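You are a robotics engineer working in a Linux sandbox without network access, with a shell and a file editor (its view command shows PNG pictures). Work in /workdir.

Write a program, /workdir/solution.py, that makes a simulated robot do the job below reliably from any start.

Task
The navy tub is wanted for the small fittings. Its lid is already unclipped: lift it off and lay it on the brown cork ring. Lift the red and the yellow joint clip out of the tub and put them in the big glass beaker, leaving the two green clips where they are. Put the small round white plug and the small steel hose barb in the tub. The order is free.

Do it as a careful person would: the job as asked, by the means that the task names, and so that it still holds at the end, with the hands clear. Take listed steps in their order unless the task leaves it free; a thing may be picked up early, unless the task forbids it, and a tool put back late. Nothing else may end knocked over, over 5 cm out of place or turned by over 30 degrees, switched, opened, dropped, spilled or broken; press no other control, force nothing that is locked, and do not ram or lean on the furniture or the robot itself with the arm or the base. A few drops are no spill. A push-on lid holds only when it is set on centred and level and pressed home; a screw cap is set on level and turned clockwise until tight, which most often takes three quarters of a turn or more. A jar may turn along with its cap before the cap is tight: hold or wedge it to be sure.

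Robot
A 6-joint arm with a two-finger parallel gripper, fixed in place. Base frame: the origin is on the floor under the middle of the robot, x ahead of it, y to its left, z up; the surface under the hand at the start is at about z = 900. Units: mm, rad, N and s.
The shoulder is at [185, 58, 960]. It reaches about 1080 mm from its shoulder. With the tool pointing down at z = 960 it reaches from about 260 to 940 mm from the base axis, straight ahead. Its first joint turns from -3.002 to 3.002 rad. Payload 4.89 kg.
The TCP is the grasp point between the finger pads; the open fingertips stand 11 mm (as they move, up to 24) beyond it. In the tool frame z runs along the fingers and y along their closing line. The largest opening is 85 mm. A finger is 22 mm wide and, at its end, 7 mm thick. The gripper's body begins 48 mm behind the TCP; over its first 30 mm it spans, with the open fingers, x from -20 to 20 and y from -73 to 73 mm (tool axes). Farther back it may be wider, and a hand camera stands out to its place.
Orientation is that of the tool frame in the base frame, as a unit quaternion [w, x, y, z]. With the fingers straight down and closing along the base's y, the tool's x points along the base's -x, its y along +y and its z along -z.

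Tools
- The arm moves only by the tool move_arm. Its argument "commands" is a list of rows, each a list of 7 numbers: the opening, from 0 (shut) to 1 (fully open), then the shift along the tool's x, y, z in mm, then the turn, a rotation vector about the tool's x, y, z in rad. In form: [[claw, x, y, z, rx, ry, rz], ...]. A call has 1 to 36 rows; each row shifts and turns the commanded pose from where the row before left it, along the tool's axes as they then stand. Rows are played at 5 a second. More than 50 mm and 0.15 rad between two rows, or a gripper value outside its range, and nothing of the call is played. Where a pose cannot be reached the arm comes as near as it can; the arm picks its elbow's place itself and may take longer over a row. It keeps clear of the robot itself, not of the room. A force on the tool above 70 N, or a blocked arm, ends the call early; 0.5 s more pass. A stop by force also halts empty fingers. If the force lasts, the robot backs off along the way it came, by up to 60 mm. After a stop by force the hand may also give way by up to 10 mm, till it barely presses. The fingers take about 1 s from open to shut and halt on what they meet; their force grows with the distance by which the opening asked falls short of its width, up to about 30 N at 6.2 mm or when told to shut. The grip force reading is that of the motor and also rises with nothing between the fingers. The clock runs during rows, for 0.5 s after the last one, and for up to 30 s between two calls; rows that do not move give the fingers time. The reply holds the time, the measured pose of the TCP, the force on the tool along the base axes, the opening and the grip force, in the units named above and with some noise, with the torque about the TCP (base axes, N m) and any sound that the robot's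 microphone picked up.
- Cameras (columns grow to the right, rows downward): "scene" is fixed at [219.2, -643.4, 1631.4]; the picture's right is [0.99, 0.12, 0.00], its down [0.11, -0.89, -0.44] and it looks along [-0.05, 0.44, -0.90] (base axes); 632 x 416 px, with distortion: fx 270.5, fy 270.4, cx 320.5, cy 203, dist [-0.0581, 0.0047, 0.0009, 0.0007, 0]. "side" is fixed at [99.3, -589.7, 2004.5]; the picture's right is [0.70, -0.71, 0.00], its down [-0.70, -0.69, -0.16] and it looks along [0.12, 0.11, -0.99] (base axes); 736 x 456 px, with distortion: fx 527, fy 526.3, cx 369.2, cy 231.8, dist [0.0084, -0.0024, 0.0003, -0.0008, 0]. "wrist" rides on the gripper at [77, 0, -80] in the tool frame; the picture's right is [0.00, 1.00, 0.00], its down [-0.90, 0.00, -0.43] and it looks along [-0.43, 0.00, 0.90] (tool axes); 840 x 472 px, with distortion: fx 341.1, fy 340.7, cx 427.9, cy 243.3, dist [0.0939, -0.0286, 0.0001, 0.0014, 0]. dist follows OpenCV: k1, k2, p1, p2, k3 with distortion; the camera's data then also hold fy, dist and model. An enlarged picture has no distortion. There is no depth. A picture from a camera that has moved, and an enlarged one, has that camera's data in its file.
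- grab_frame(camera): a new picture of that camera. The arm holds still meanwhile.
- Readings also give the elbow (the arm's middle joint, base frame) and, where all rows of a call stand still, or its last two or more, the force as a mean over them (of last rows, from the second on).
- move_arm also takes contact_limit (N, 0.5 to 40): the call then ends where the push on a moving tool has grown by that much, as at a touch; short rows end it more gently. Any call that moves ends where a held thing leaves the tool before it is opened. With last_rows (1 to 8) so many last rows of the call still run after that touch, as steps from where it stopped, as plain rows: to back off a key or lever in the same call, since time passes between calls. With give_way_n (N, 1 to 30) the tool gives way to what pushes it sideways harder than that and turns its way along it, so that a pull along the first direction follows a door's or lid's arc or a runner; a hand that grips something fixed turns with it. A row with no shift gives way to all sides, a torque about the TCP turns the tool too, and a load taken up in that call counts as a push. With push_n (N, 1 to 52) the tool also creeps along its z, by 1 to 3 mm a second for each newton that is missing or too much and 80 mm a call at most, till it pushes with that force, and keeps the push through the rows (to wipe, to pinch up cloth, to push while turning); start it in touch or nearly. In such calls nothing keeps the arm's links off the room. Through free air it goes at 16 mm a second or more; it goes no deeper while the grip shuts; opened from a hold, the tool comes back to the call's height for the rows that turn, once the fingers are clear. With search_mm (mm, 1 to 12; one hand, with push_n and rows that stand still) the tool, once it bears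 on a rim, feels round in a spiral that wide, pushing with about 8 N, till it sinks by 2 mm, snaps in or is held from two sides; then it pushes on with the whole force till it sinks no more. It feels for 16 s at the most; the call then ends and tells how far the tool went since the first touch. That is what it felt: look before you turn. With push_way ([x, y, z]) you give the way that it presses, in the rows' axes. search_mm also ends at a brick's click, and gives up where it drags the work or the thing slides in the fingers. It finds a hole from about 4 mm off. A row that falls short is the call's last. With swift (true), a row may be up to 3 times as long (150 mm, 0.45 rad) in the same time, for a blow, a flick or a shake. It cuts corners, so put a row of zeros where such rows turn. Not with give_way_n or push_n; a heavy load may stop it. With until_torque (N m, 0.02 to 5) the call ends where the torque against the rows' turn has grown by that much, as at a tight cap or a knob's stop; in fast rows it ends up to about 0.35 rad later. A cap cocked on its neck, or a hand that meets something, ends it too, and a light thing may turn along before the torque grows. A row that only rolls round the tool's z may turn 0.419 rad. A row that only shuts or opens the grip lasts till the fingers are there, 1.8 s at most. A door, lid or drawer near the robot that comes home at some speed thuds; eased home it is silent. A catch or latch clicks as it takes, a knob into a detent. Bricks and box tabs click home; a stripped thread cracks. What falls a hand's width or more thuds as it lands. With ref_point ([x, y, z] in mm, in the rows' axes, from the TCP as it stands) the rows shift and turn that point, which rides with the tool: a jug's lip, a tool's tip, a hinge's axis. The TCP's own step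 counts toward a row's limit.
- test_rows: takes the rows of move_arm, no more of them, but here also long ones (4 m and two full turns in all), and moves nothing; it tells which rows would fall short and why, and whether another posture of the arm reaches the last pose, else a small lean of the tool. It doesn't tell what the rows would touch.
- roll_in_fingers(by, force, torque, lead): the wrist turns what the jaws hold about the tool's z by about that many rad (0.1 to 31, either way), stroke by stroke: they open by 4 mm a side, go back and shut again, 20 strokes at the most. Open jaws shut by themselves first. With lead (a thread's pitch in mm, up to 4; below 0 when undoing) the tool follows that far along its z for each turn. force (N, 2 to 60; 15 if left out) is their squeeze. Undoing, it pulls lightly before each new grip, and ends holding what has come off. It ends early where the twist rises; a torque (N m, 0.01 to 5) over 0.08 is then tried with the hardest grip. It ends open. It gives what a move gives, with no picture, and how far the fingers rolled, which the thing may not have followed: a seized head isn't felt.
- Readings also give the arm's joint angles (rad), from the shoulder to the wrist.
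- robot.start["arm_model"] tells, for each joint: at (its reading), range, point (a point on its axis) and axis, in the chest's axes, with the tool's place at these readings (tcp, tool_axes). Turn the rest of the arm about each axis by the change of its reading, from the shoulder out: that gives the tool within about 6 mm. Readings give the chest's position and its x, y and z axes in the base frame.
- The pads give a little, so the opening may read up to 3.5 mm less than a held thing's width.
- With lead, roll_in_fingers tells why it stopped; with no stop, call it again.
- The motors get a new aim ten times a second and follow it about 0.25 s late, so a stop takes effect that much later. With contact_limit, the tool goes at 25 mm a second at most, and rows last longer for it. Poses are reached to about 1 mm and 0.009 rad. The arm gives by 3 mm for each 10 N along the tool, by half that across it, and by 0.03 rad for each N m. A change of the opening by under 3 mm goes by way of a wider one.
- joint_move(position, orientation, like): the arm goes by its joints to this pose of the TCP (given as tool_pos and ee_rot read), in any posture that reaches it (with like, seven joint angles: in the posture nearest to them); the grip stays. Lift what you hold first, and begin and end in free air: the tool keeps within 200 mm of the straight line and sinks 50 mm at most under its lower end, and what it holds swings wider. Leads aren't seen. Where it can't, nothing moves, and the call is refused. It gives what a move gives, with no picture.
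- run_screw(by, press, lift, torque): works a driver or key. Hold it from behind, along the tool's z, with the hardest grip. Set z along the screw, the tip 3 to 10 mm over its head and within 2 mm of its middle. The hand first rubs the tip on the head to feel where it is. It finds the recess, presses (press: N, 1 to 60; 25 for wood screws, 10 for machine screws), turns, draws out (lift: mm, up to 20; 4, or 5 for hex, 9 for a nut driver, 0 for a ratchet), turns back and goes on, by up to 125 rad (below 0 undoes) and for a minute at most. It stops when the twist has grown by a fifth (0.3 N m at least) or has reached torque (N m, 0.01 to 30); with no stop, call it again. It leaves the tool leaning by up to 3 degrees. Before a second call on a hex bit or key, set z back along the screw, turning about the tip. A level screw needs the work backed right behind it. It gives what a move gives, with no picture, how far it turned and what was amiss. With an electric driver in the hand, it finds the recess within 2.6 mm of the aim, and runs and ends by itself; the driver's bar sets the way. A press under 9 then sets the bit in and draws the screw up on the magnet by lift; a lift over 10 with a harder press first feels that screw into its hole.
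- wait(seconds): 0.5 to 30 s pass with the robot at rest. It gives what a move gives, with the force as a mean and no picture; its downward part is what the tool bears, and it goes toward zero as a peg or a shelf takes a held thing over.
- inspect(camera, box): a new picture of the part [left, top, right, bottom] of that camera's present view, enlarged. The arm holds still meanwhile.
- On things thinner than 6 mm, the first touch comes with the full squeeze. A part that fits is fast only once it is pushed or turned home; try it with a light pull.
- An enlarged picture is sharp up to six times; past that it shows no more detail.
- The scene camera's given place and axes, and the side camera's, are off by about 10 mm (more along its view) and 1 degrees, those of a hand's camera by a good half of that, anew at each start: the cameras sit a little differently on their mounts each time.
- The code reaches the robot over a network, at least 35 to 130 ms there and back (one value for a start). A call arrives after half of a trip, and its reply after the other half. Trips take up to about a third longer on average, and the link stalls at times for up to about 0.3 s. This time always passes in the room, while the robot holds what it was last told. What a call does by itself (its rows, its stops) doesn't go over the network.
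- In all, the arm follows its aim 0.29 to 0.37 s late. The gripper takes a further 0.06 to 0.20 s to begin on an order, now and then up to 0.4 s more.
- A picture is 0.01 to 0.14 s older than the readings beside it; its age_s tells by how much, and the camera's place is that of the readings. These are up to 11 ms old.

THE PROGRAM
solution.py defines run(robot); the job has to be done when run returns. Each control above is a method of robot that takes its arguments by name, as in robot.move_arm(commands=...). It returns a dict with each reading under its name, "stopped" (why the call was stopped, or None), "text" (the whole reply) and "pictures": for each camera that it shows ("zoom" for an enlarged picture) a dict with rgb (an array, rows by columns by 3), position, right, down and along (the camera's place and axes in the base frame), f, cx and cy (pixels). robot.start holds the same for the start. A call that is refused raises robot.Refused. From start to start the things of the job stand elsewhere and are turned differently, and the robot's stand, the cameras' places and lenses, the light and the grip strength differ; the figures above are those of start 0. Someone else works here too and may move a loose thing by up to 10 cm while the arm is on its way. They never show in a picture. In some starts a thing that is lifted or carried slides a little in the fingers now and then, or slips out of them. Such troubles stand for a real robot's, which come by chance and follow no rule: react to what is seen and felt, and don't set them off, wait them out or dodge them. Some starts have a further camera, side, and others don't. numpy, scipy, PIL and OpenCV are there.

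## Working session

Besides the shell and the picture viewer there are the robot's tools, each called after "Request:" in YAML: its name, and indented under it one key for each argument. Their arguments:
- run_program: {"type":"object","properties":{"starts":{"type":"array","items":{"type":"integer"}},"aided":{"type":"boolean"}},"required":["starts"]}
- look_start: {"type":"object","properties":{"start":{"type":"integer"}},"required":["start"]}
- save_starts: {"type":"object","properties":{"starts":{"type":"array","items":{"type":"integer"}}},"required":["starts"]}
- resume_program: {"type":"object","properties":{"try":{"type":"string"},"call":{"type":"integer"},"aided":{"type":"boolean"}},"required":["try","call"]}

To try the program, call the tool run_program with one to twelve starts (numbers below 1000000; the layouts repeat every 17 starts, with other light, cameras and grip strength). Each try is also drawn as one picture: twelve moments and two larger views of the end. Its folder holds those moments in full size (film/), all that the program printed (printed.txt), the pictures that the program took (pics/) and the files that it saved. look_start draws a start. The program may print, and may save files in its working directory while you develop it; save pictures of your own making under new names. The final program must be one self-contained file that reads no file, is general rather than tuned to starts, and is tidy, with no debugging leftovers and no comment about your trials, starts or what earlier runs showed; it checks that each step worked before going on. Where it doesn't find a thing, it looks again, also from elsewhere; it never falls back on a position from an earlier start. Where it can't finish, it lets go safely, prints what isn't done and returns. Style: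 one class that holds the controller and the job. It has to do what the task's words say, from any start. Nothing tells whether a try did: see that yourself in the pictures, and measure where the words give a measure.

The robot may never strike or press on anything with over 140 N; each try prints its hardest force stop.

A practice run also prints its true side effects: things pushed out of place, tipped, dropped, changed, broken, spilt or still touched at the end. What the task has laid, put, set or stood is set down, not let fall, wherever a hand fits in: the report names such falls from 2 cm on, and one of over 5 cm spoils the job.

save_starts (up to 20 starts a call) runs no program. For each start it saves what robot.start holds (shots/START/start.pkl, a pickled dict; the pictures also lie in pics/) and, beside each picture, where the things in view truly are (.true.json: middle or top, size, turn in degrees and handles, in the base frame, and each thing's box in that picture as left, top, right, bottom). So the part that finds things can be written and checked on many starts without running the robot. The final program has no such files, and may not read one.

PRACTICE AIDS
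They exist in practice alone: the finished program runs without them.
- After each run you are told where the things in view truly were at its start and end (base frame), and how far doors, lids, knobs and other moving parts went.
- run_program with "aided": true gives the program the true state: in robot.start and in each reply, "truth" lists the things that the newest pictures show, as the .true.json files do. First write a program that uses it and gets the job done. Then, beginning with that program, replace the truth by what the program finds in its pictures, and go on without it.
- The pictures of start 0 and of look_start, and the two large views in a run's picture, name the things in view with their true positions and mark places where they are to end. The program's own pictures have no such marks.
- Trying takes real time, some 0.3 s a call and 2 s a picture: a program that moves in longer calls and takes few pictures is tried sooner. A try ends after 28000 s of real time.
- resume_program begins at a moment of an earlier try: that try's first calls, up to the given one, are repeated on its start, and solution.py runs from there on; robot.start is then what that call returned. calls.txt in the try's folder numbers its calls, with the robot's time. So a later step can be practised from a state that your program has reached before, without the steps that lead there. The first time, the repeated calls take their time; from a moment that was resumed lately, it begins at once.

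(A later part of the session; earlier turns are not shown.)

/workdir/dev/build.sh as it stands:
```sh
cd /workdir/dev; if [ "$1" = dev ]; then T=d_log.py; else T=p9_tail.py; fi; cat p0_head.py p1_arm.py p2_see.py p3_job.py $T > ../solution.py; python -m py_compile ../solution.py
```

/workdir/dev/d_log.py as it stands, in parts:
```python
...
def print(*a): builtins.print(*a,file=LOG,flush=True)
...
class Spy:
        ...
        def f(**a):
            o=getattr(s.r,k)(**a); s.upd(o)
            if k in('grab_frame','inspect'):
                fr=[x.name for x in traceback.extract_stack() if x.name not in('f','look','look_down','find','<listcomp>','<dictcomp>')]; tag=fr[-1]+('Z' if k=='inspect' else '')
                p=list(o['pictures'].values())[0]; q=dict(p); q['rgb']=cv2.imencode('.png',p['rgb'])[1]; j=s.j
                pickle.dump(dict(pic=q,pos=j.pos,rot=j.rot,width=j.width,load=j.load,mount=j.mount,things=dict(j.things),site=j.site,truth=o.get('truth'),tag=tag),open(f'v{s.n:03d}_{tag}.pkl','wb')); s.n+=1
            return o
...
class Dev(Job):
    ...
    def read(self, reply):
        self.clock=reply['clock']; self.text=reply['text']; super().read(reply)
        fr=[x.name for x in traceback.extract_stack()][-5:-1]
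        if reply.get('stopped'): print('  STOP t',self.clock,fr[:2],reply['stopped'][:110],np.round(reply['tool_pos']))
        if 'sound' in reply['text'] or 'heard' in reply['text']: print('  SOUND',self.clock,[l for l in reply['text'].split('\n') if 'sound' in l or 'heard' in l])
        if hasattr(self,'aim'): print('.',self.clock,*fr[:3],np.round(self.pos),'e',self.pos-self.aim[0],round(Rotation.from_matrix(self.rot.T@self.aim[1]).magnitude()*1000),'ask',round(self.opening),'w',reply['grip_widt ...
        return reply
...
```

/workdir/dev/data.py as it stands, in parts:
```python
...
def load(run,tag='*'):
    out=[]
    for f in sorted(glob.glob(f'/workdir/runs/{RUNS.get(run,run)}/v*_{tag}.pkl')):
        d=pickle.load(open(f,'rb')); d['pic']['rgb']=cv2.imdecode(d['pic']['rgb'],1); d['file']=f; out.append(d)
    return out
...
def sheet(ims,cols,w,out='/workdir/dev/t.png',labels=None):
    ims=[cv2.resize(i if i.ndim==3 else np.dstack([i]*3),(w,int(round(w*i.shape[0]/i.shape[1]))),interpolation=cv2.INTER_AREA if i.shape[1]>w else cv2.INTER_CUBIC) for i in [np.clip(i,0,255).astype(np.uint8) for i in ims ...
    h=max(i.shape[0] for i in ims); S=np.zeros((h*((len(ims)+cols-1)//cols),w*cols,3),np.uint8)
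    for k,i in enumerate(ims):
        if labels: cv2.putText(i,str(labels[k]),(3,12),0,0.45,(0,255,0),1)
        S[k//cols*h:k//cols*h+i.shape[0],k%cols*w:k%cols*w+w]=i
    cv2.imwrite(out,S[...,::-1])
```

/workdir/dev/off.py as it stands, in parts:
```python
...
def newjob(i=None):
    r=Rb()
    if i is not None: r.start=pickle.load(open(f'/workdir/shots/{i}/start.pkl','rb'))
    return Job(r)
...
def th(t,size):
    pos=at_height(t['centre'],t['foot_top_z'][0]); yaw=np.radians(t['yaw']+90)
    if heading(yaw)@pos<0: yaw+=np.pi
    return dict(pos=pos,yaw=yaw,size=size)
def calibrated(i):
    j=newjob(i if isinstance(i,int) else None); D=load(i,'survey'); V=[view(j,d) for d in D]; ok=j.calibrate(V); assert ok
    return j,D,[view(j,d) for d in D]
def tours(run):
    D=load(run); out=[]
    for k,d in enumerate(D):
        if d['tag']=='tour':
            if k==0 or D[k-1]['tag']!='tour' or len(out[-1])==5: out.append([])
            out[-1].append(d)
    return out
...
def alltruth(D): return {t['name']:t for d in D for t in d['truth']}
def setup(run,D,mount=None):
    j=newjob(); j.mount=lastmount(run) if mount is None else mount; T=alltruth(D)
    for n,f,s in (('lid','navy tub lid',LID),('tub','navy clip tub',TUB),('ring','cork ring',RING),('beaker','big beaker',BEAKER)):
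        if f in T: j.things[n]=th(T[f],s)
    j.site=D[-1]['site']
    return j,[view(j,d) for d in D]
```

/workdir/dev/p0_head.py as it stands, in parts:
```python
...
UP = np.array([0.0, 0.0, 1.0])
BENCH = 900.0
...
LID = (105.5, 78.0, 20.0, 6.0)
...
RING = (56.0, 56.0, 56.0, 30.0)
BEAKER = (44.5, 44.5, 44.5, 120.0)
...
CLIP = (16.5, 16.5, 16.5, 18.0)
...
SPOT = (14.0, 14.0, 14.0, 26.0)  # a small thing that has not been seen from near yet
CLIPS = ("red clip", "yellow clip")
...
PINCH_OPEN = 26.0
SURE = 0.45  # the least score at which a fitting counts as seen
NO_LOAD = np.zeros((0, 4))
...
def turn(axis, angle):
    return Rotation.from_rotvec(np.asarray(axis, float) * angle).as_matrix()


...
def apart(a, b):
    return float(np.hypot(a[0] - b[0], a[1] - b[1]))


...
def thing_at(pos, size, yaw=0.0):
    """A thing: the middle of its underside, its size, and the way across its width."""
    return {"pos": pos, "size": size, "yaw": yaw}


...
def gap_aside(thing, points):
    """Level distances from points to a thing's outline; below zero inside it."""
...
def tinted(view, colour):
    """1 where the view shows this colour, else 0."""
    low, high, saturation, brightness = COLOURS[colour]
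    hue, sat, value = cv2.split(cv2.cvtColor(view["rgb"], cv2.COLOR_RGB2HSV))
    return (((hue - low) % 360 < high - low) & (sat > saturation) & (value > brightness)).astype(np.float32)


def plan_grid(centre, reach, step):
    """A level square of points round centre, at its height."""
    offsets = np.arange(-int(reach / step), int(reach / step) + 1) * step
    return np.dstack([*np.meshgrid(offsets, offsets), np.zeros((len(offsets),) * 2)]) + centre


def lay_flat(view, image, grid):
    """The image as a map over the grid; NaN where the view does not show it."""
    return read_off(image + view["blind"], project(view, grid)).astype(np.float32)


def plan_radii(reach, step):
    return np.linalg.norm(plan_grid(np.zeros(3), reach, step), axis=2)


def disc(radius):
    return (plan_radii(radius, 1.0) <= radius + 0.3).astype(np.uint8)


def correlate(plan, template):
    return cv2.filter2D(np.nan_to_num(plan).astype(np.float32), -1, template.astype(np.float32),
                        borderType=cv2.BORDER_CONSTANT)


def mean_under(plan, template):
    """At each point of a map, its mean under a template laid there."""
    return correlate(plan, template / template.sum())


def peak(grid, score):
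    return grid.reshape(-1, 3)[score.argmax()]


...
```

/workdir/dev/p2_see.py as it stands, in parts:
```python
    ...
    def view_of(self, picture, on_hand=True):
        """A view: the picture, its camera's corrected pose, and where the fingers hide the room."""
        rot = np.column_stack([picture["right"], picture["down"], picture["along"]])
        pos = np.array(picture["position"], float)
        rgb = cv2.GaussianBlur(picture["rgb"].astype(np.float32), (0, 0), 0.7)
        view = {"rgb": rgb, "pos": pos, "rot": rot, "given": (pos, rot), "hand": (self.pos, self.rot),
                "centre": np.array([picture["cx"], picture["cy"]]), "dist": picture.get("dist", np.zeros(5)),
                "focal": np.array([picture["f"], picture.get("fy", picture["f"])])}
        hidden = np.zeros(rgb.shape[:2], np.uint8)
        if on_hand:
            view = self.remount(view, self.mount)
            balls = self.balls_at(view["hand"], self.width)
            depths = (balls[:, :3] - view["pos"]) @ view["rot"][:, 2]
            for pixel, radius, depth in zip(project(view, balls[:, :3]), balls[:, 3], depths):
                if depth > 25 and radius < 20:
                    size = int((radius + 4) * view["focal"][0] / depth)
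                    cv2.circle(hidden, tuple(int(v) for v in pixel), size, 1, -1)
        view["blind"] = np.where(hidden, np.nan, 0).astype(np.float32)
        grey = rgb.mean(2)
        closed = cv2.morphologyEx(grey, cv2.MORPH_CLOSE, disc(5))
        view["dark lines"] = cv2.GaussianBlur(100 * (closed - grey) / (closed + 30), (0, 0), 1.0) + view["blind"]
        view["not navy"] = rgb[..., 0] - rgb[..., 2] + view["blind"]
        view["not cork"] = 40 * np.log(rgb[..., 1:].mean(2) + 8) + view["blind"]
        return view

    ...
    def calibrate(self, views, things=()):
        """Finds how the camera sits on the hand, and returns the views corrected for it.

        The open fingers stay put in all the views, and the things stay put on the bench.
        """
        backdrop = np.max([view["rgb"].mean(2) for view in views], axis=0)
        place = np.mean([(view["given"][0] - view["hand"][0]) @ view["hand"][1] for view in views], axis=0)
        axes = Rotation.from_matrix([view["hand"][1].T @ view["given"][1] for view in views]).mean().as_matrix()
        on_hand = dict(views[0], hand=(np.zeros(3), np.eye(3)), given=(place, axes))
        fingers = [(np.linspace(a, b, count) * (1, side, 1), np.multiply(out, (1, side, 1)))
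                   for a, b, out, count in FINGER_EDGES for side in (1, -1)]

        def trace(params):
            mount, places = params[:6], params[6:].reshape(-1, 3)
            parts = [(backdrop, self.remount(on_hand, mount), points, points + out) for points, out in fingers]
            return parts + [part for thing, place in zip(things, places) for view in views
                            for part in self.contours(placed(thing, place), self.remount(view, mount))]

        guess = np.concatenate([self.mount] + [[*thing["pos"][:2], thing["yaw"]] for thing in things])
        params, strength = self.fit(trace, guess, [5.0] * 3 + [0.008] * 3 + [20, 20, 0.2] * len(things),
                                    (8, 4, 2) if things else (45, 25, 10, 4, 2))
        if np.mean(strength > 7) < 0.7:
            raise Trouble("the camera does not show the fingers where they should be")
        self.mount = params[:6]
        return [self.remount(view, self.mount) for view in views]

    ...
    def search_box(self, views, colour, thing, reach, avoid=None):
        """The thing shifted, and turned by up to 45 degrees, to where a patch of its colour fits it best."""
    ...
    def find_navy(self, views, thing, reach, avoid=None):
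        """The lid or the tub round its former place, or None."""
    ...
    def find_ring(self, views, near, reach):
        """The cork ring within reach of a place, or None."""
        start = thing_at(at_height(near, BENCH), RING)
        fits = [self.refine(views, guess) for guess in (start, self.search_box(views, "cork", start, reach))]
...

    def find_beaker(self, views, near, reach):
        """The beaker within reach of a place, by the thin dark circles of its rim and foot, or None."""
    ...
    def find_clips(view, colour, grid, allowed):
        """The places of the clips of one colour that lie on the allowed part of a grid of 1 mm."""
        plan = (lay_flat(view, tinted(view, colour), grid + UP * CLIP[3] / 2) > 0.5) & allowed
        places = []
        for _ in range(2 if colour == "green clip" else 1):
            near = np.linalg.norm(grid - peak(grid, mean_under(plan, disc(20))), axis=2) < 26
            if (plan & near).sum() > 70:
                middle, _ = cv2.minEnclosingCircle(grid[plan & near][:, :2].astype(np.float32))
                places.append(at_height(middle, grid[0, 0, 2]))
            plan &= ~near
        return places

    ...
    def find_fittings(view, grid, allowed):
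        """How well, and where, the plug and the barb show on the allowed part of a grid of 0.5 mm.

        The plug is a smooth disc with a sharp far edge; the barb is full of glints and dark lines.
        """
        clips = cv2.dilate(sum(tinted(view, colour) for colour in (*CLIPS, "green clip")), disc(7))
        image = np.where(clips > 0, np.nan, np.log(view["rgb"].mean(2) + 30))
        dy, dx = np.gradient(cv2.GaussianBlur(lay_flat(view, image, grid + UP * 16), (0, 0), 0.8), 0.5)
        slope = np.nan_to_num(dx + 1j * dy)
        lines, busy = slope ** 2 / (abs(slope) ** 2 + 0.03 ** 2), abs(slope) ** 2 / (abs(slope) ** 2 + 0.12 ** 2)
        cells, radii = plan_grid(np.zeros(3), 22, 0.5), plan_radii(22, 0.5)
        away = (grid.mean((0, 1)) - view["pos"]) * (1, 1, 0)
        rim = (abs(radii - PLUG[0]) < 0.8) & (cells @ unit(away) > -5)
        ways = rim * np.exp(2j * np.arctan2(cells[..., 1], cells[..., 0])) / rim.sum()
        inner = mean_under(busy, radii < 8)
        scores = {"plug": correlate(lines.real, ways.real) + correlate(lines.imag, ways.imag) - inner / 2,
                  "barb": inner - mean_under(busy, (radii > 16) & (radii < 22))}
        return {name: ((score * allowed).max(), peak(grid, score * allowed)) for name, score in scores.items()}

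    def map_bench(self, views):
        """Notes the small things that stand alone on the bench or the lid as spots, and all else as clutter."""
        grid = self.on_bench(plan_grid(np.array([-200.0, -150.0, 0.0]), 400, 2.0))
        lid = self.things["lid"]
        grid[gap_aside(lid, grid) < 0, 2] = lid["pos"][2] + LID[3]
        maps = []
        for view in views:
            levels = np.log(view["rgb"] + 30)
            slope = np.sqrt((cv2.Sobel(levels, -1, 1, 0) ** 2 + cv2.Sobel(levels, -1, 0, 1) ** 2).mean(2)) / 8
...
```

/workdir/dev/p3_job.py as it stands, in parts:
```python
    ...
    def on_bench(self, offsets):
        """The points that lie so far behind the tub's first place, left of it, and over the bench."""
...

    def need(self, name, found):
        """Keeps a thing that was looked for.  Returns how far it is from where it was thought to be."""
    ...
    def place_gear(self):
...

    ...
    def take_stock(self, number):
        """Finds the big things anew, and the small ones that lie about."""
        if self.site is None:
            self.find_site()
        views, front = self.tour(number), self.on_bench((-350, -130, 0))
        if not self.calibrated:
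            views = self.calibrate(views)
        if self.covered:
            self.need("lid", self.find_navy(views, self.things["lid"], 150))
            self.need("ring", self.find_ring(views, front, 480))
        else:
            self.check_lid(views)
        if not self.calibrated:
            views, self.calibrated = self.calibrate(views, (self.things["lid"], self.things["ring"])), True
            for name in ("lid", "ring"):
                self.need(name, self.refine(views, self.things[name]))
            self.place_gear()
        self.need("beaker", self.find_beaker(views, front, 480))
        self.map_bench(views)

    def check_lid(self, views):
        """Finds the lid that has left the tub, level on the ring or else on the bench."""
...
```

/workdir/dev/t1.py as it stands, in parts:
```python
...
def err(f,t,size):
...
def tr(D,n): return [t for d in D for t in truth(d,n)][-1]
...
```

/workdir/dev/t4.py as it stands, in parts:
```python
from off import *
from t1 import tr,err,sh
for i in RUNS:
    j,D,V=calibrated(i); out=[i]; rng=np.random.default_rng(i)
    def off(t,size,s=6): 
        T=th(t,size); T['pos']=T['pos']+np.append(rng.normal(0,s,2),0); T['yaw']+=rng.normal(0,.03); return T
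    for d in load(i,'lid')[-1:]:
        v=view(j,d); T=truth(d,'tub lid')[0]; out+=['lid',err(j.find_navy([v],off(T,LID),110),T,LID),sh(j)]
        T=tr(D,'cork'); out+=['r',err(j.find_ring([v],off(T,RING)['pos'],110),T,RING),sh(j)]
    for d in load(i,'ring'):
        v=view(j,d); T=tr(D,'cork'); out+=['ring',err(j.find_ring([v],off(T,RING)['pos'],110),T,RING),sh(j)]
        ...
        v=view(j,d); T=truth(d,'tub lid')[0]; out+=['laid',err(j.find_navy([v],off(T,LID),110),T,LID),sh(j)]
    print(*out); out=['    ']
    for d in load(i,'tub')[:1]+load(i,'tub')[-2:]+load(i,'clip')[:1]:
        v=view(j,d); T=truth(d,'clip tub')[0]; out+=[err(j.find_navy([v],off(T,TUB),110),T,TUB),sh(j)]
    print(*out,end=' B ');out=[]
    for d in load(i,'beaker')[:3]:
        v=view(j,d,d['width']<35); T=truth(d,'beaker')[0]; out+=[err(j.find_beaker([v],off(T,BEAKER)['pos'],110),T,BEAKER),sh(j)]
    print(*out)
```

View /workdir/dev/t.png

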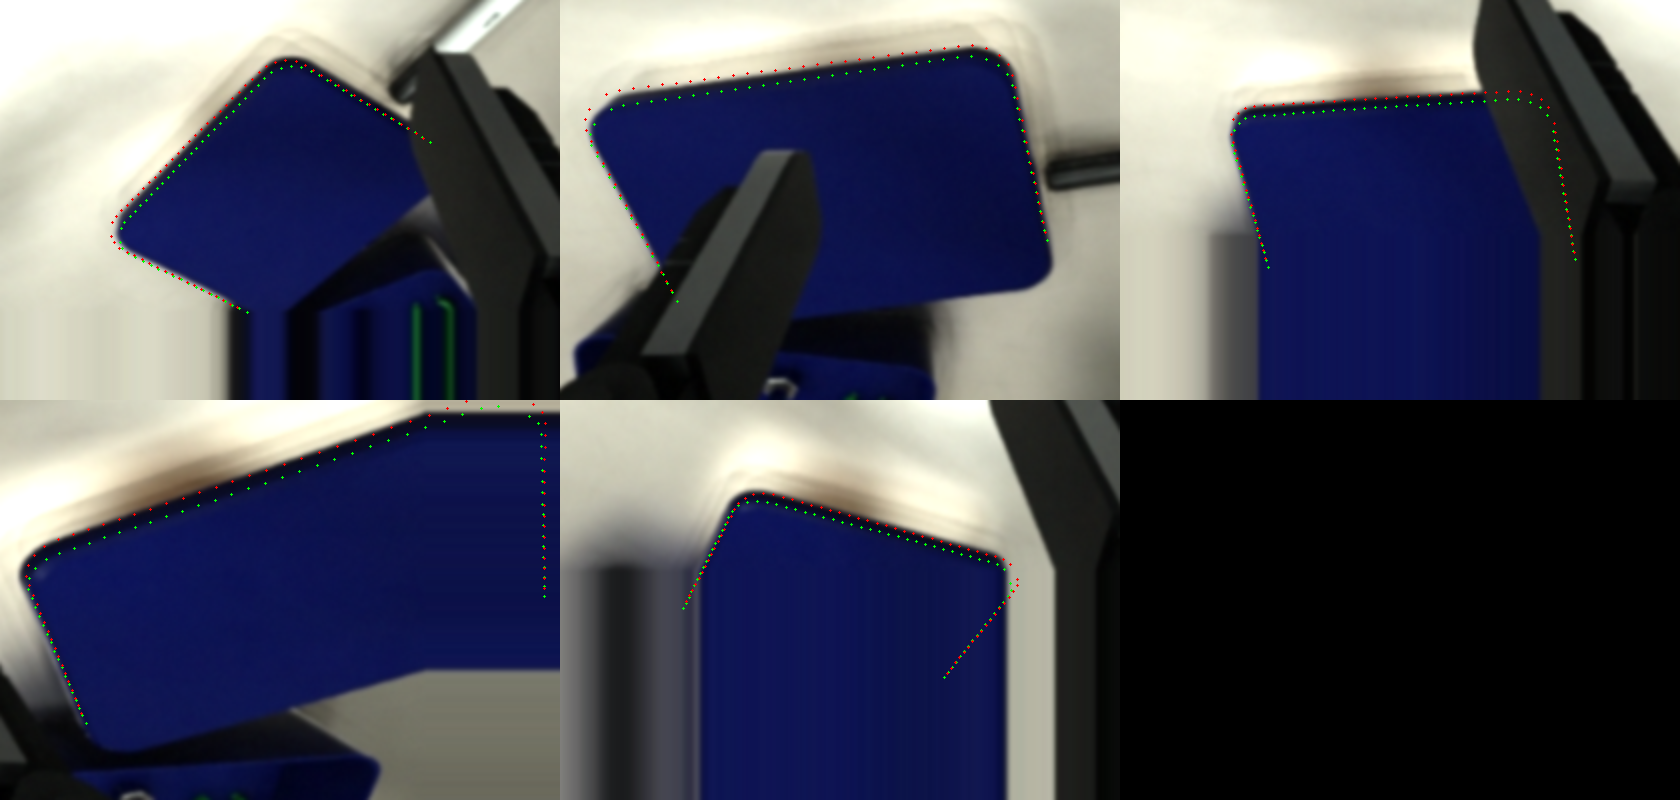

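```bash
cd /workdir/dev && python - <<'E'
p='p2_see.py'; s=open(p).read()
s=s.replace('''rgb[..., 0] - rgb[..., 2] + view["blind"]''','''100 * (rgb[..., 0] - rgb[..., 2]) / (rgb[..., 0] + rgb[..., 2] + 30) + view["blind"]''')
s=s.replace("grid + UP * CLIP[3] / 2)","grid + UP * CLIP[3] * 0.72)")
s=s.replace('''        guess = np.concatenate([self.mount] + [[*thing["pos"][:2], thing["yaw"]] for thing in things])
''','''        guess = np.concatenate([self.mount * bool(things)] + [[*thing["pos"][:2], thing["yaw"]] for thing in things])
''').replace("(8, 4, 2) if things","(16, 8, 4, 2) if things").replace("np.mean(strength > 7) < 0.7","np.mean(strength > 6) < 0.6")
s=s.replace('''        scores = {"plug": correlate(lines.real, ways.real) + correlate(lines.imag, ways.imag) - inner / 2,
                  "barb": inner - mean_under(busy, (radii > 16) & (radii < 22))}
''','''        navy = mean_under(lay_flat(view, view["not navy"], grid + UP * 16) < -15, radii < 8)
        scores = {"plug": correlate(lines.real, ways.real) + correlate(lines.imag, ways.imag) - inner / 2 - navy,
                  "barb": 1.2 * (inner - mean_under(busy, (radii > 16) & (radii < 22)))}
''').replace("grid + UP * 16","grid + UP * 18")
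a=s.index('    def map_bench')
s=s[:a]+'''    def open_to(self, view, grid):
        """Where on a grid the view is near enough to see small things, and no big thing is in its way."""
        rays = view["pos"] - grid
        clear = np.linalg.norm(rays, axis=2) < 750
        for thing in (self.things[name] for name in ("lid", "tub", "ring")):
            for height in thing["pos"][2] + np.array([0, 0.5, 1]) * thing["size"][3]:
                crossing = grid + rays * ((height - grid[..., 2]) / rays[..., 2])[..., None]
                clear &= (gap_aside(thing, crossing) > 8) | (grid[..., 2] > BENCH + RING[3])
        return clear

    def map_bench(self, views):
        """Notes where small things may lie on the bench or the lid, best first, and all else as clutter.

        What lies there shows sharp edges from every side, which glare and reflections do not.
        """
        grid, lid = self.on_bench(plan_grid(np.array([-280.0, -130.0, 10.0]), 460, 2.0)[:, 70:-70]), self.things["lid"]
        grid[gap_aside(lid, grid) < 0, 2] = lid["pos"][2] + LID[3] + 10
        maps = []
        for view in views:
            levels = np.log(view["rgb"] + 40)
            levels -= cv2.GaussianBlur(levels, (0, 0), 4)
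            slope = np.sqrt((cv2.Sobel(levels, -1, 1, 0) ** 2 + cv2.Sobel(levels, -1, 0, 1) ** 2).mean(2)) / 8
            images = (cv2.GaussianBlur(slope, (0, 0), 1.5), cv2.dilate(sum(tinted(view, c) for c in CLIPS), disc(3)))
            maps.append(np.where(self.open_to(view, grid), [lay_flat(view, image, grid) for image in images], np.nan))
        sightings = np.isfinite(maps).sum(0)[0]
        known = (sightings > 1) & (abs(gap_aside(lid, grid)) > 10) & (gap_aside(self.things["beaker"], grid) > 4)
        edges = np.where(known, np.clip((np.fmin.reduce(maps)[0] - 0.007) / 0.014, 0, 1), 0).astype(np.float32)
        self.clutter = grid[::3, ::3][cv2.erode(edges, disc(3))[::3, ::3] > 0.9][:, :2]
        edges -= cv2.morphologyEx(cv2.dilate(edges, disc(1)), cv2.MORPH_OPEN, np.ones((45, 1))).clip(0, edges)
        radii = plan_radii(44, 2.0)
        crowding = cv2.dilate(mean_under(np.maximum(edges, 0.25 * ~known), disc(4)), np.uint8((radii > 32) & (radii < 40)))
        score = mean_under(edges, radii < 15) - crowding / 2 - mean_under(edges, (radii > 24) & (radii < 40))
        score += 2 * mean_under(known & (np.nansum(maps, axis=0)[1] > 0.6 * sightings), radii < 18)
        self.things = {name: thing for name, thing in self.things.items() if not name.startswith("spot")}
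        for number in range(6):
            if score.max() > 0.15:
                place = peak(grid, score)
                self.things[f"spot {number}"] = dict(thing_at(place - UP * 10, SPOT), score=score.max())
                self.clutter = self.clutter[np.linalg.norm(self.clutter - place[:2], axis=1) > 30]
                score[np.linalg.norm(grid - place, axis=2) < 32] = 0
'''
open(p,'w').write(s)
p='p3_job.py'; s=open(p).read()
a=s.index('        if not self.calibrated:\n            views = self.calibrate(views)'); b=s.index('        self.need("beaker", self.find_beaker(views, front')
s=s[:a]+'''        if not self.calibrated:
            views = self.calibrate(views)
            views = self.calibrate(views, (self.search_box(views, "navy", self.things["lid"], 150),
                                           self.search_box(views, "cork", thing_at(front, RING), 480)))
        if self.covered:
            self.need("lid", self.find_navy(views, self.things["lid"], 150))
            self.need("ring", self.find_ring(views, front, 480))
        else:
            self.check_lid(views)
        if not self.calibrated:
            self.calibrated = True
            self.place_gear()
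'''+s[b:]
open(p,'w').write(s)
p='p0_head.py'; s=open(p).read(); s=s.replace("SURE = 0.45","SURE = 0.5"); open(p,'w').write(s)
E
cat > t7.py <<'E'
from off import *
src=open('p2_see.py').read(); a=src.index('    def map_bench'); import textwrap
exec(textwrap.dedent(src[a:]).replace('    for number in range(6)','    global DBG; DBG=(grid,edges,score.copy())\n    for number in range(6)')); 
ims=[]
for spec in sys.argv[1:]:
    run,ks=spec.split(':')
    for k in map(int,ks.split(',')):
        D=tours(run)[k]; j,V=setup(run,D); map_bench(j,V); G,e,s=DBG; out=[run,k]
        M=np.dstack([e*255]*3); T=[t for d in D for t in d['truth']]
        for c in j.clutter: r,c=np.unravel_index(np.linalg.norm(G[...,:2]-c,axis=2).argmin(),e.shape); M[r,c]=(0,0,255)
        for n,t in j.things.items():
            if 'spot' in n:
                r,c=np.unravel_index(np.linalg.norm(G[...,:2]-t['pos'][:2],axis=2).argmin(),e.shape); cv2.circle(M,(int(c),int(r)),14,(255,0,0),1)
                w=min(T,key=lambda w:apart(w['centre'],t['pos'])); d=apart(w['centre'],t['pos'])
                out+=[f"{w['name'][-4:]}({d:.0f})" if d<15 else np.round((t['pos']-j.site['pos'])@turn(UP,j.site['yaw']))[:2].astype(int).tolist(),f"{t['score']:.2f}"]
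        ims+=[np.rot90(M,1)[:,::-1]]; print(*out)
sheet(ims,4,461)
E
python t7.py 017_start17:2,3,4,5,6 017_start26:0,1,2; cat > t10.py <<'E'
from off import *
from t1 import err
for run in sys.argv[1:]:
    for D in tours(run)[:3]:
        T=alltruth(D); 
        if T['navy tub lid']['centre'][2]<940: break
        j=newjob(); j.need('lid',D[0]['things']['lid']); j.place_gear(); V=[view(j,d) for d in D]; j.tour=lambda n:V; t0=time.time()
        try: j.take_stock(0)
        except Trouble as e: print(run,e); continue
        print(run,*[err(j.things[n],T[f],s)+f"{j.things[n]['share']:.2f}" for n,f,s in (('lid','navy tub lid',LID),('ring','cork ring',RING),('beaker','big beaker',BEAKER))],j.mount[:3],np.degrees(j.mount[3:]),round(time.time()-t0,1))
E
python t10.py 017_start17 017_start26; python - <<'E'
import re
s=open('t4.py').read()
s=s.replace("from t1 import tr,err,sh","from t1 import tr,err\nsh=lambda j:''\nM=pickle.load(open('mounts.pkl','rb'))\ndef calibrated(i):\n    j=newjob(i); D=load(i,'survey'); V=j.calibrate([view(j,d) for d in D]); V=j.calibrate(V,(th(tr(D,'tub lid'),LID),th(tr(D,'cork'),RING))); return j,D,V\ne0=err\nerr=lambda f,*a:e0(f,*a).replace(' ','')+(f\"{f['share']:.2f}\" if f else '')")
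s=s.replace("print(*out); out=['    ']","out+=['tub']").replace("load(i,'tub')[:1]+load(i,'tub')[-2:]+load(i,'clip')[:1]","load(i,'tub')[:1]+load(i,'tub')[-2:-1]").replace("load(i,'beaker')[:3]","load(i,'beaker')[:1]").replace("load(i,'ring'):","load(i,'ring')[:1]:")
open('t4.py','w').write(s)
E
python t4.py
```

```text
017_start17 2 barb(2) 0.96 plug(3) 0.58 [-350, -470] 0.33 [-186, 148] 0.28 [-230, 316] 0.26 [-242, 256] 0.21
017_start17 3 barb(1) 0.80 plug(3) 0.73 [34, 254] 0.54 [-32, 308] 0.51 [-218, 154] 0.32 [-198, 326] 0.31
017_start17 4 clip(5) 1.90 plug(3) 0.60 [-228, 140] 0.35 [-346, -448] 0.33 [-264, 310] 0.24 [-270, 248] 0.22
017_start17 5 clip(3) 2.06 [-70, 300] 0.53 [32, 256] 0.36 [-196, 326] 0.32 [-220, 160] 0.31 [-270, 246] 0.24
017_start17 6 clip(5) 1.95 [-54, 300] 0.37 [-352, -454] 0.34 [-196, 326] 0.27 [-270, 246] 0.26 [-88, -542] 0.25
017_start26 0 barb(2) 0.81 plug(3) 0.70 [-470, 300] 0.65 [-276, 238] 0.41 [-270, 310] 0.38 [-232, 158] 0.32
017_start26 1 barb(1) 0.84 plug(1) 0.56 [-70, 298] 0.44 [-210, 144] 0.35 [-228, -468] 0.29 [-272, 248] 0.28
017_start26 2 clip(2) 2.18 plug(2) 0.64 [-24, -454] 0.39 [36, 250] 0.36 [-196, -498] 0.33 [-270, 248] 0.27
017_start17 (-12.1, -1.7, 0.2)0.94 (  0.8, -0.2)0.63 ( -1.3,  0.3)0.89 [12.  -0.3 -2.7] [ 0.2  0.4 -0.1] 2.5
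017_start17 (-12.6, -0.5,-0.1)0.89 (  0.3,  0.7)0.72 ( -1.3,  0.8)0.86 [12.2 -0.8 -2.8] [ 0.   0.3 -0.2] 2.8
017_start17 (-11.3, -1.3, 0.3)0.83 (  0.4, -0.1)0.70 ( -1.5,  0.6)0.89 [12.2  0.1 -2.5] [ 0.3  0.3 -0.1] 2.7
017_start26 (  2.2,  1.3, 0.4)0.97 ( -0.5,  0.3)0.97 ( -2.3, -0.9)0.91 [-8.3 -5.5  8.3] [ 0.2 -0.5 -0.6] 2.2
0 lid (0.0,-3.2,-0.3)0.98  r (-0.6,-0.7)0.64  ring (-2.6,-0.9)0.44  laid (-0.1,0.1,0.2)1.00  tub (-0.0,0.3,-0.7)0.94  (-1.1,0.9,-0.5)0.96  B (-0.3,1.7)0.99 
1 lid (-1.0,2.5,-0.3)0.80  r NONE  ring (-6.2,2.9)0.48  laid (-1.0,-0.5,-0.3)1.00  tub (-0.2,0.2,-0.2)1.00  (-0.3,0.2,-0.2)1.00  B 
2 lid (-1.2,2.8,-0.2)0.95  r NONE  ring (-3.6,4.0)0.46  laid (0.0,-1.2,-0.1)1.00  tub (0.1,-0.2,-0.3)1.00  (0.7,-0.4,-0.0)1.00  B (1.9,-0.3)0.98 
3 lid (1.2,0.7,-0.2)0.85  r NONE  ring (-1.8,1.3)0.54  laid (-0.2,-0.7,-0.5)0.92  tub (-0.5,0.0,-0.6)0.97  (-0.6,-0.0,-0.6)0.97  B (1.0,2.1)0.98 
4 lid (-1.2,4.8,-0.2)0.88  r (-3.2,3.3)0.72  ring (-4.6,5.5)0.51  laid (-1.4,-0.1,-0.4)1.00  tub (0.3,0.3,-0.3)1.00  (0.8,-0.2,-0.2)1.00  B (1.0,-0.9)0.97 
5 lid (0.2,-1.5,-0.1)0.93  r NONE  ring (-4.5,1.6)0.51  laid (-0.5,-1.1,0.1)1.00  tub (0.1,-0.3,-0.2)1.00  (1.2,-0.5,0.1)1.00  B (1.0,-2.2)0.96 
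6 lid (-0.7,0.0,-0.5)1.00  r (-1.1,4.4)0.65  ring (-0.5,3.8)0.57  laid (1.0,0.5,-0.3)1.00  tub (1.2,0.3,-0.9)0.92  (-0.5,-1.0,0.2)0.88  B (-1.6,1.3)0.99 
7 lid (-0.4,0.8,-0.1)1.00  r NONE  ring (1.2,4.1)0.65  laid (-0.6,-1.3,0.4)1.00  tub (-0.9,-0.0,-0.4)0.97  (0.6,-0.6,-0.1)1.00  B (2.1,-0.5)0.95 
8 lid (-1.1,2.1,-0.2)1.00  r NONE  ring (-5.2,4.4)0.45  laid (-1.3,-0.4,-0.6)0.95  tub (0.4,-0.0,-0.4)1.00  (1.4,-0.6,-0.2)0.95  B (-1.4,2.1)0.94 
9 lid (0.2,1.2,-0.1)1.00  r NONE  ring (-3.7,3.2)0.56  laid (-1.1,-0.7,-0.2)1.00  tub (-3.0,1.3,-0.4)0.95  (-2.5,-0.7,-0.1)0.85  B (-2.9,-0.7)0.98 
10 lid (-0.5,1.4,-0.2)0.80  r NONE  ring (-3.6,2.4)0.48  laid (-1.1,-0.2,0.1)1.00  tub (0.3,-0.4,-0.1)1.00  (1.7,-1.0,-0.4)0.97  B (-2.2,1.2)0.99 
11 lid (-0.3,-0.1,-0.4)1.00  r NONE  ring (-5.2,0.1)0.53  laid (0.1,-0.2,-0.5)0.94  tub (1.0,-0.7,0.0)1.00  (-0.1,-0.7,0.2)0.90  B (2.0,0.1)1.00 
12 lid (-0.6,2.5,-0.1)0.80  r NONE  ring (-2.4,4.8)0.54  laid (-0.3,-1.1,-0.6)1.00  tub (-0.1,-0.4,-0.0)1.00  (0.2,0.2,-0.1)0.96  B (0.9,-1.5)0.86 
13 lid (-0.1,3.5,-0.1)0.90  r (-2.7,0.8)0.55  ring (-5.5,2.2)0.47  laid (-0.1,0.5,0.1)1.00  tub (0.2,-0.4,0.3)1.00  (1.8,-0.7,-0.3)0.95  B (1.5,0.8)1.00 
14 lid (0.4,0.0,-0.2)1.00  r NONE  ring (-1.5,3.7)0.58  laid (-0.3,-0.3,-0.5)1.00  tub (0.5,1.1,-0.2)0.94  (0.5,-0.2,-0.1)0.94  B (1.7,0.8)1.00 
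15 lid (0.2,0.1,-0.4)0.98  r (-5.5,1.4)0.72  ring (2.9,-2.4)0.64  laid (-0.2,0.0,-0.5)1.00  tub (-0.5,0.5,-0.9)0.97  (0.5,0.6,-0.2)0.94  B (-0.8,-2.0)0.92 
16 lid (-1.2,2.7,-0.1)0.90  r (-4.0,-0.5)0.60  ring (-1.6,5.4)0.53  laid (-0.3,-1.6,-0.1)1.00  tub (0.3,-0.3,-0.1)1.00  (0.9,-1.3,-0.2)0.95  B (1.2,1.2)0.98 
```

View /workdir/dev/t.png

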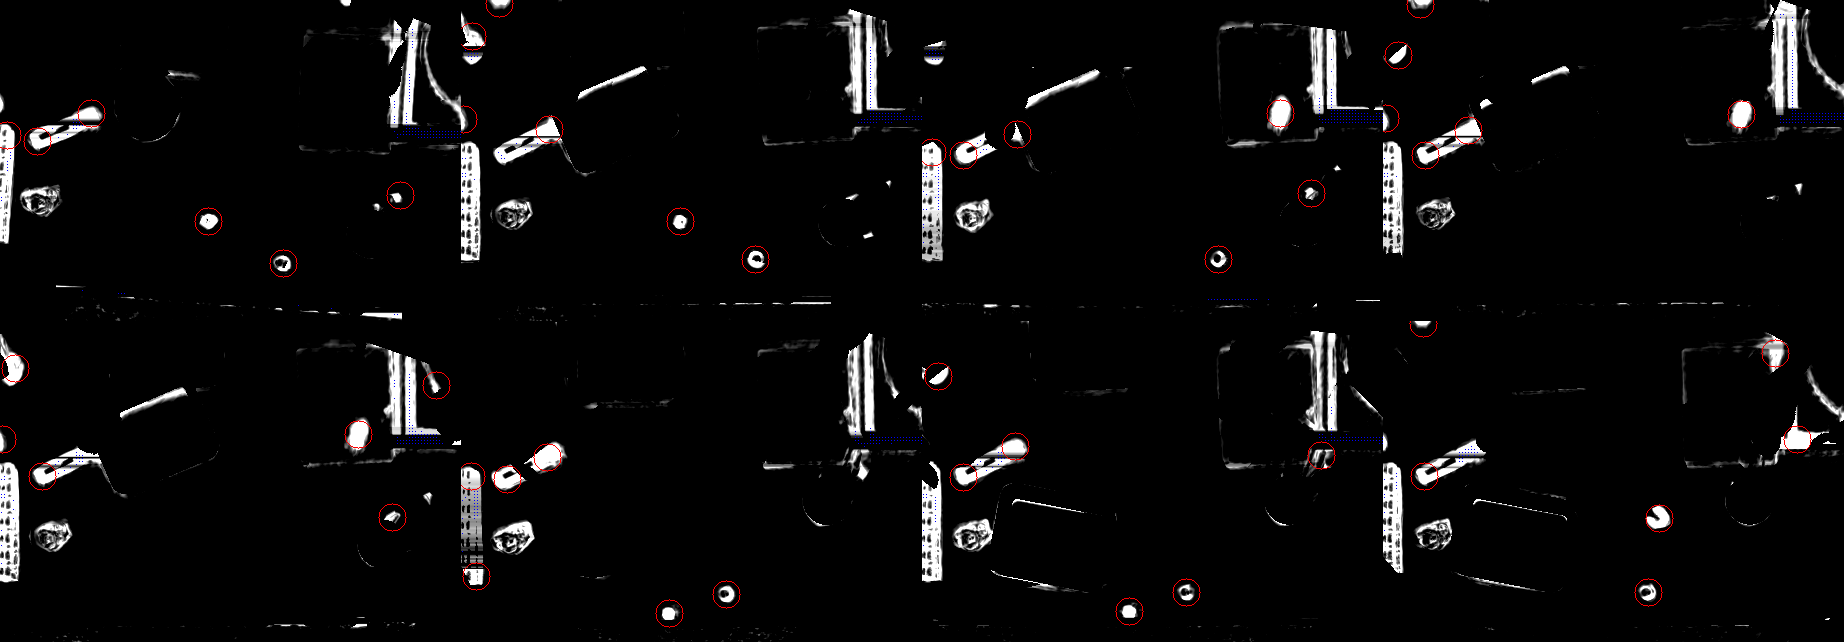

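```bash
cd /workdir; wc -l dev/p*.py dev/d_log.py; cat dev/p0_head.py
```

```text
  206 dev/p0_head.py
  259 dev/p1_arm.py
  273 dev/p2_see.py
  527 dev/p3_job.py
    4 dev/p9_tail.py
   68 dev/d_log.py
 1337 total
"""Lay the tub's lid on the cork ring, move the red and the yellow clip into the
beaker, and put the plug and the hose barb in the tub.  Units: mm, rad, N, s."""

from itertools import product

import cv2
import numpy as np
from scipy import ndimage, optimize
from scipy.spatial.transform import Rotation

UP = np.array([0.0, 0.0, 1.0])
BENCH = 900.0
FULL_OPEN = 85.0

# Sizes of the things: half length, half width, corner radius, height.
LID = (105.5, 78.0, 20.0, 6.0)
LID_SHIFT = 21.0  # the unclipped lid overhangs the tub's front by this much
TUB = (103.5, 76.0, 18.0, 40.0)
TUB_FLOOR = 4.0
RING = (56.0, 56.0, 56.0, 30.0)
BEAKER = (44.5, 44.5, 44.5, 120.0)
BEAKER_BORE = 41.0
BEAKER_LINES = ((43.5, 119.0, 90), (34.0, 2.0, 40))  # its rim and its foot: radius, height, points
CLIP = (16.5, 16.5, 16.5, 18.0)
PLUG = (13.3, 13.3, 13.3, 20.0)
BARB = (11.0, 11.0, 11.0, 26.0)
SPOT = (14.0, 14.0, 14.0, 26.0)  # a small thing that has not been seen from near yet

CLIPS = ("red clip", "yellow clip")
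FITTINGS = {"plug": PLUG, "barb": BARB}
BIG = ("lid", "tub", "ring", "beaker")
STEPS = {"lid": "the lid on the cork ring", "red clip": "the red clip in the beaker",
         "yellow clip": "the yellow clip in the beaker", "plug": "the plug in the tub",
         "barb": "the hose barb in the tub"}

# Fixed lab gear over the bench, as chains of balls: (behind the tub's place, left of it,
# height over the bench, radius).  The vacuum hose, its valves, and the evaporator.
GEAR = (((-118, -300, 579, 27), (-157, -175, 582, 27), (-146, -100, 551, 27), (-117, 0, 479, 27),
         (-83, 100, 404, 27), (-50, 200, 356, 27), (-37, 275, 332, 27)),
        ((-140, 266, 355, 30), (-60, 310, 360, 45), (-40, 270, 0, 20)),
        ((-63, -430, 160, 75), (-63, -430, 600, 90)),
        ((-60, -640, 40, 170), (-60, -640, 160, 150)))
GATE = (-90, -110, 0)  # the hose is high over this place

# Where the hand stands to look over the bench: behind the tub's place, left of it, height, facing.
STATIONS = ((-490, 150, 300, -0.7), (-360, 100, 230, 0.1), (-490, -100, 320, 0.0), (-360, -290, 230, -0.25),
            (-440, -330, 270, 0.6))

# The robot's own mast stops the first joint (wrist drawn in, wrist far out); its head is a ball.
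MAST_STOP = (-1.83, -1.915)
HEAD = (-70.0, -200.0, 1570.0, 188.0)

# Straight stretches of an open finger's outline in the tool frame: from, to, outward, points.
FINGER_EDGES = (((11, 43.5, 8.2), (11, 48.5, 8.2), (0, 0, 1), 14), ((11, 49.6, 6.5), (11, 49.6, 2.5), (0, 1, 0), 5),
                ((11, 53.3, -8), (11, 53.3, -23), (0, 1, 0), 10), ((6, 42.5, 10), (-3, 42.5, 10), (0, 0, 1), 10),
                ((-9.2, 42.5, 2), (-9.2, 42.5, -20), (-1, 0, 0), 16))

# Weights across an outline, in steps of half a pixel, that find a rising edge and a line.
STEP = np.array([-0.5, -0.5, 0, 0, 0, 0.5, 0.5])
LINE = np.array([0.3, 0.4, 0.3])

# Hue from and to (degrees), least saturation, least brightness.
COLOURS = {"navy": (212, 265, 0.45, 18), "cork": (2, 33, 0.5, 10), "red clip": (-22, 11, 0.58, 40),
           "yellow clip": (34, 62, 0.66, 40), "green clip": (85, 160, 0.36, 22)}

PINCH_DEPTH = 16.0  # how far the pads reach over the lid's edge
PINCH_OPEN = 26.0
SURE = 0.5  # the least score at which a fitting counts as seen
NO_LOAD = np.zeros((0, 4))


class Trouble(Exception):
    """A step did not work; the job looks again and tries anew."""


def unit(v):
    return np.asarray(v, float) / np.linalg.norm(v)


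def heading(angle):
    return np.array([np.cos(angle), np.sin(angle), 0.0])


def bearing(v):
    return float(np.arctan2(v[1], v[0]))


def wrap(angle):
    return (angle + np.pi) % (2 * np.pi) - np.pi


def turn(axis, angle):
    return Rotation.from_rotvec(np.asarray(axis, float) * angle).as_matrix()


def at_height(p, z):
    return np.array([p[0], p[1], z], float)


def apart(a, b):
    return float(np.hypot(a[0] - b[0], a[1] - b[1]))


def tip_reach(width):
    """How far the fingertips stand beyond the TCP at this opening."""
    return np.sqrt(57.5 ** 2 - (width / 2 - 5.7) ** 2) - 33.0


def thing_at(pos, size, yaw=0.0):
    """A thing: the middle of its underside, its size, and the way across its width."""
    return {"pos": pos, "size": size, "yaw": yaw}


def placed(thing, place):
    """The thing at another place (x, y, yaw) of the same height."""
    return thing_at(at_height(place, thing["pos"][2]), thing["size"], place[2])


def outline(size, count):
    """Points round a rounded box, with x across its width and y along its length."""
    length, width, corner, _ = size
    angles = np.linspace(0, np.pi / 2, 9)
    arcs = [np.column_stack([np.cos(angles + k * np.pi / 2), np.sin(angles + k * np.pi / 2)]) * corner
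            + np.array([width - corner, length - corner]) * signs
            for k, signs in enumerate(((1, 1), (-1, 1), (-1, -1), (1, -1)))]
    loop = np.vstack(arcs + [arcs[0][:1]])
    marks = np.concatenate([[0], np.cumsum(np.linalg.norm(np.diff(loop, axis=0), axis=1))])
    spots = np.linspace(0, marks[-1], count, endpoint=False)
    return np.column_stack([np.interp(spots, marks, loop[:, 0]), np.interp(spots, marks, loop[:, 1]), spots * 0])


def gap_aside(thing, points):
    """Level distances from points to a thing's outline; below zero inside it."""
    length, width, corner, _ = thing["size"]
    d = points - thing["pos"]
    x = np.abs(d @ heading(thing["yaw"] + np.pi / 2)) - length + corner
    y = np.abs(d @ heading(thing["yaw"])) - width + corner
    return np.hypot(np.maximum(x, 0), np.maximum(y, 0)) + np.minimum(np.maximum(x, y), 0) - corner


def gap_to(thing, points, hollow=False):
    """Distances from points to an upright thing, or to its walls alone."""
    flat, height = gap_aside(thing, points), points[:, 2] - thing["pos"][2]
    if hollow:
        flat = np.abs(flat + 1.5) - 1.5
    over = np.maximum(height - thing["size"][3], -height)
    return np.hypot(np.maximum(flat, 0), np.maximum(over, 0)) + np.minimum(np.maximum(flat, over), 0)


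def project(view, points):
    """The pixels of points in a view; NaN behind the camera."""
    d = (points - view["pos"]) @ view["rot"]
    xy = d[..., :2] / np.where(d[..., 2:] > 5, d[..., 2:], np.nan)
    r = np.minimum((xy ** 2).sum(-1, keepdims=True), 3.0)
    k1, k2, p1, p2, k3 = view["dist"]
    skew = np.array([p2, p1])
    bent = xy * (1 + k1 * r + k2 * r ** 2 + k3 * r ** 3 + 2 * (xy @ skew)[..., None]) + r * skew
    return view["centre"] + view["focal"] * bent


def tinted(view, colour):
    """1 where the view shows this colour, else 0."""
    low, high, saturation, brightness = COLOURS[colour]
    hue, sat, value = cv2.split(cv2.cvtColor(view["rgb"], cv2.COLOR_RGB2HSV))
    return (((hue - low) % 360 < high - low) & (sat > saturation) & (value > brightness)).astype(np.float32)


def plan_grid(centre, reach, step):
    """A level square of points round centre, at its height."""
    offsets = np.arange(-int(reach / step), int(reach / step) + 1) * step
    return np.dstack([*np.meshgrid(offsets, offsets), np.zeros((len(offsets),) * 2)]) + centre


def lay_flat(view, image, grid):
    """The image as a map over the grid; NaN where the view does not show it."""
    return read_off(image + view["blind"], project(view, grid)).astype(np.float32)


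def plan_radii(reach, step):
    return np.linalg.norm(plan_grid(np.zeros(3), reach, step), axis=2)


def disc(radius):
    return (plan_radii(radius, 1.0) <= radius + 0.3).astype(np.uint8)


def correlate(plan, template):
    return cv2.filter2D(np.nan_to_num(plan).astype(np.float32), -1, template.astype(np.float32),
                        borderType=cv2.BORDER_CONSTANT)


def mean_under(plan, template):
    """At each point of a map, its mean under a template laid there."""
    return correlate(plan, template / template.sum())


def peak(grid, score):
    return grid.reshape(-1, 3)[score.argmax()]


def read_off(image, pixels):
    """The image's values at these pixels; NaN outside it."""
    pixels = np.nan_to_num(pixels, nan=-9.0)
    return ndimage.map_coordinates(image, [pixels[..., 1], pixels[..., 0]], order=1, cval=np.nan)
```

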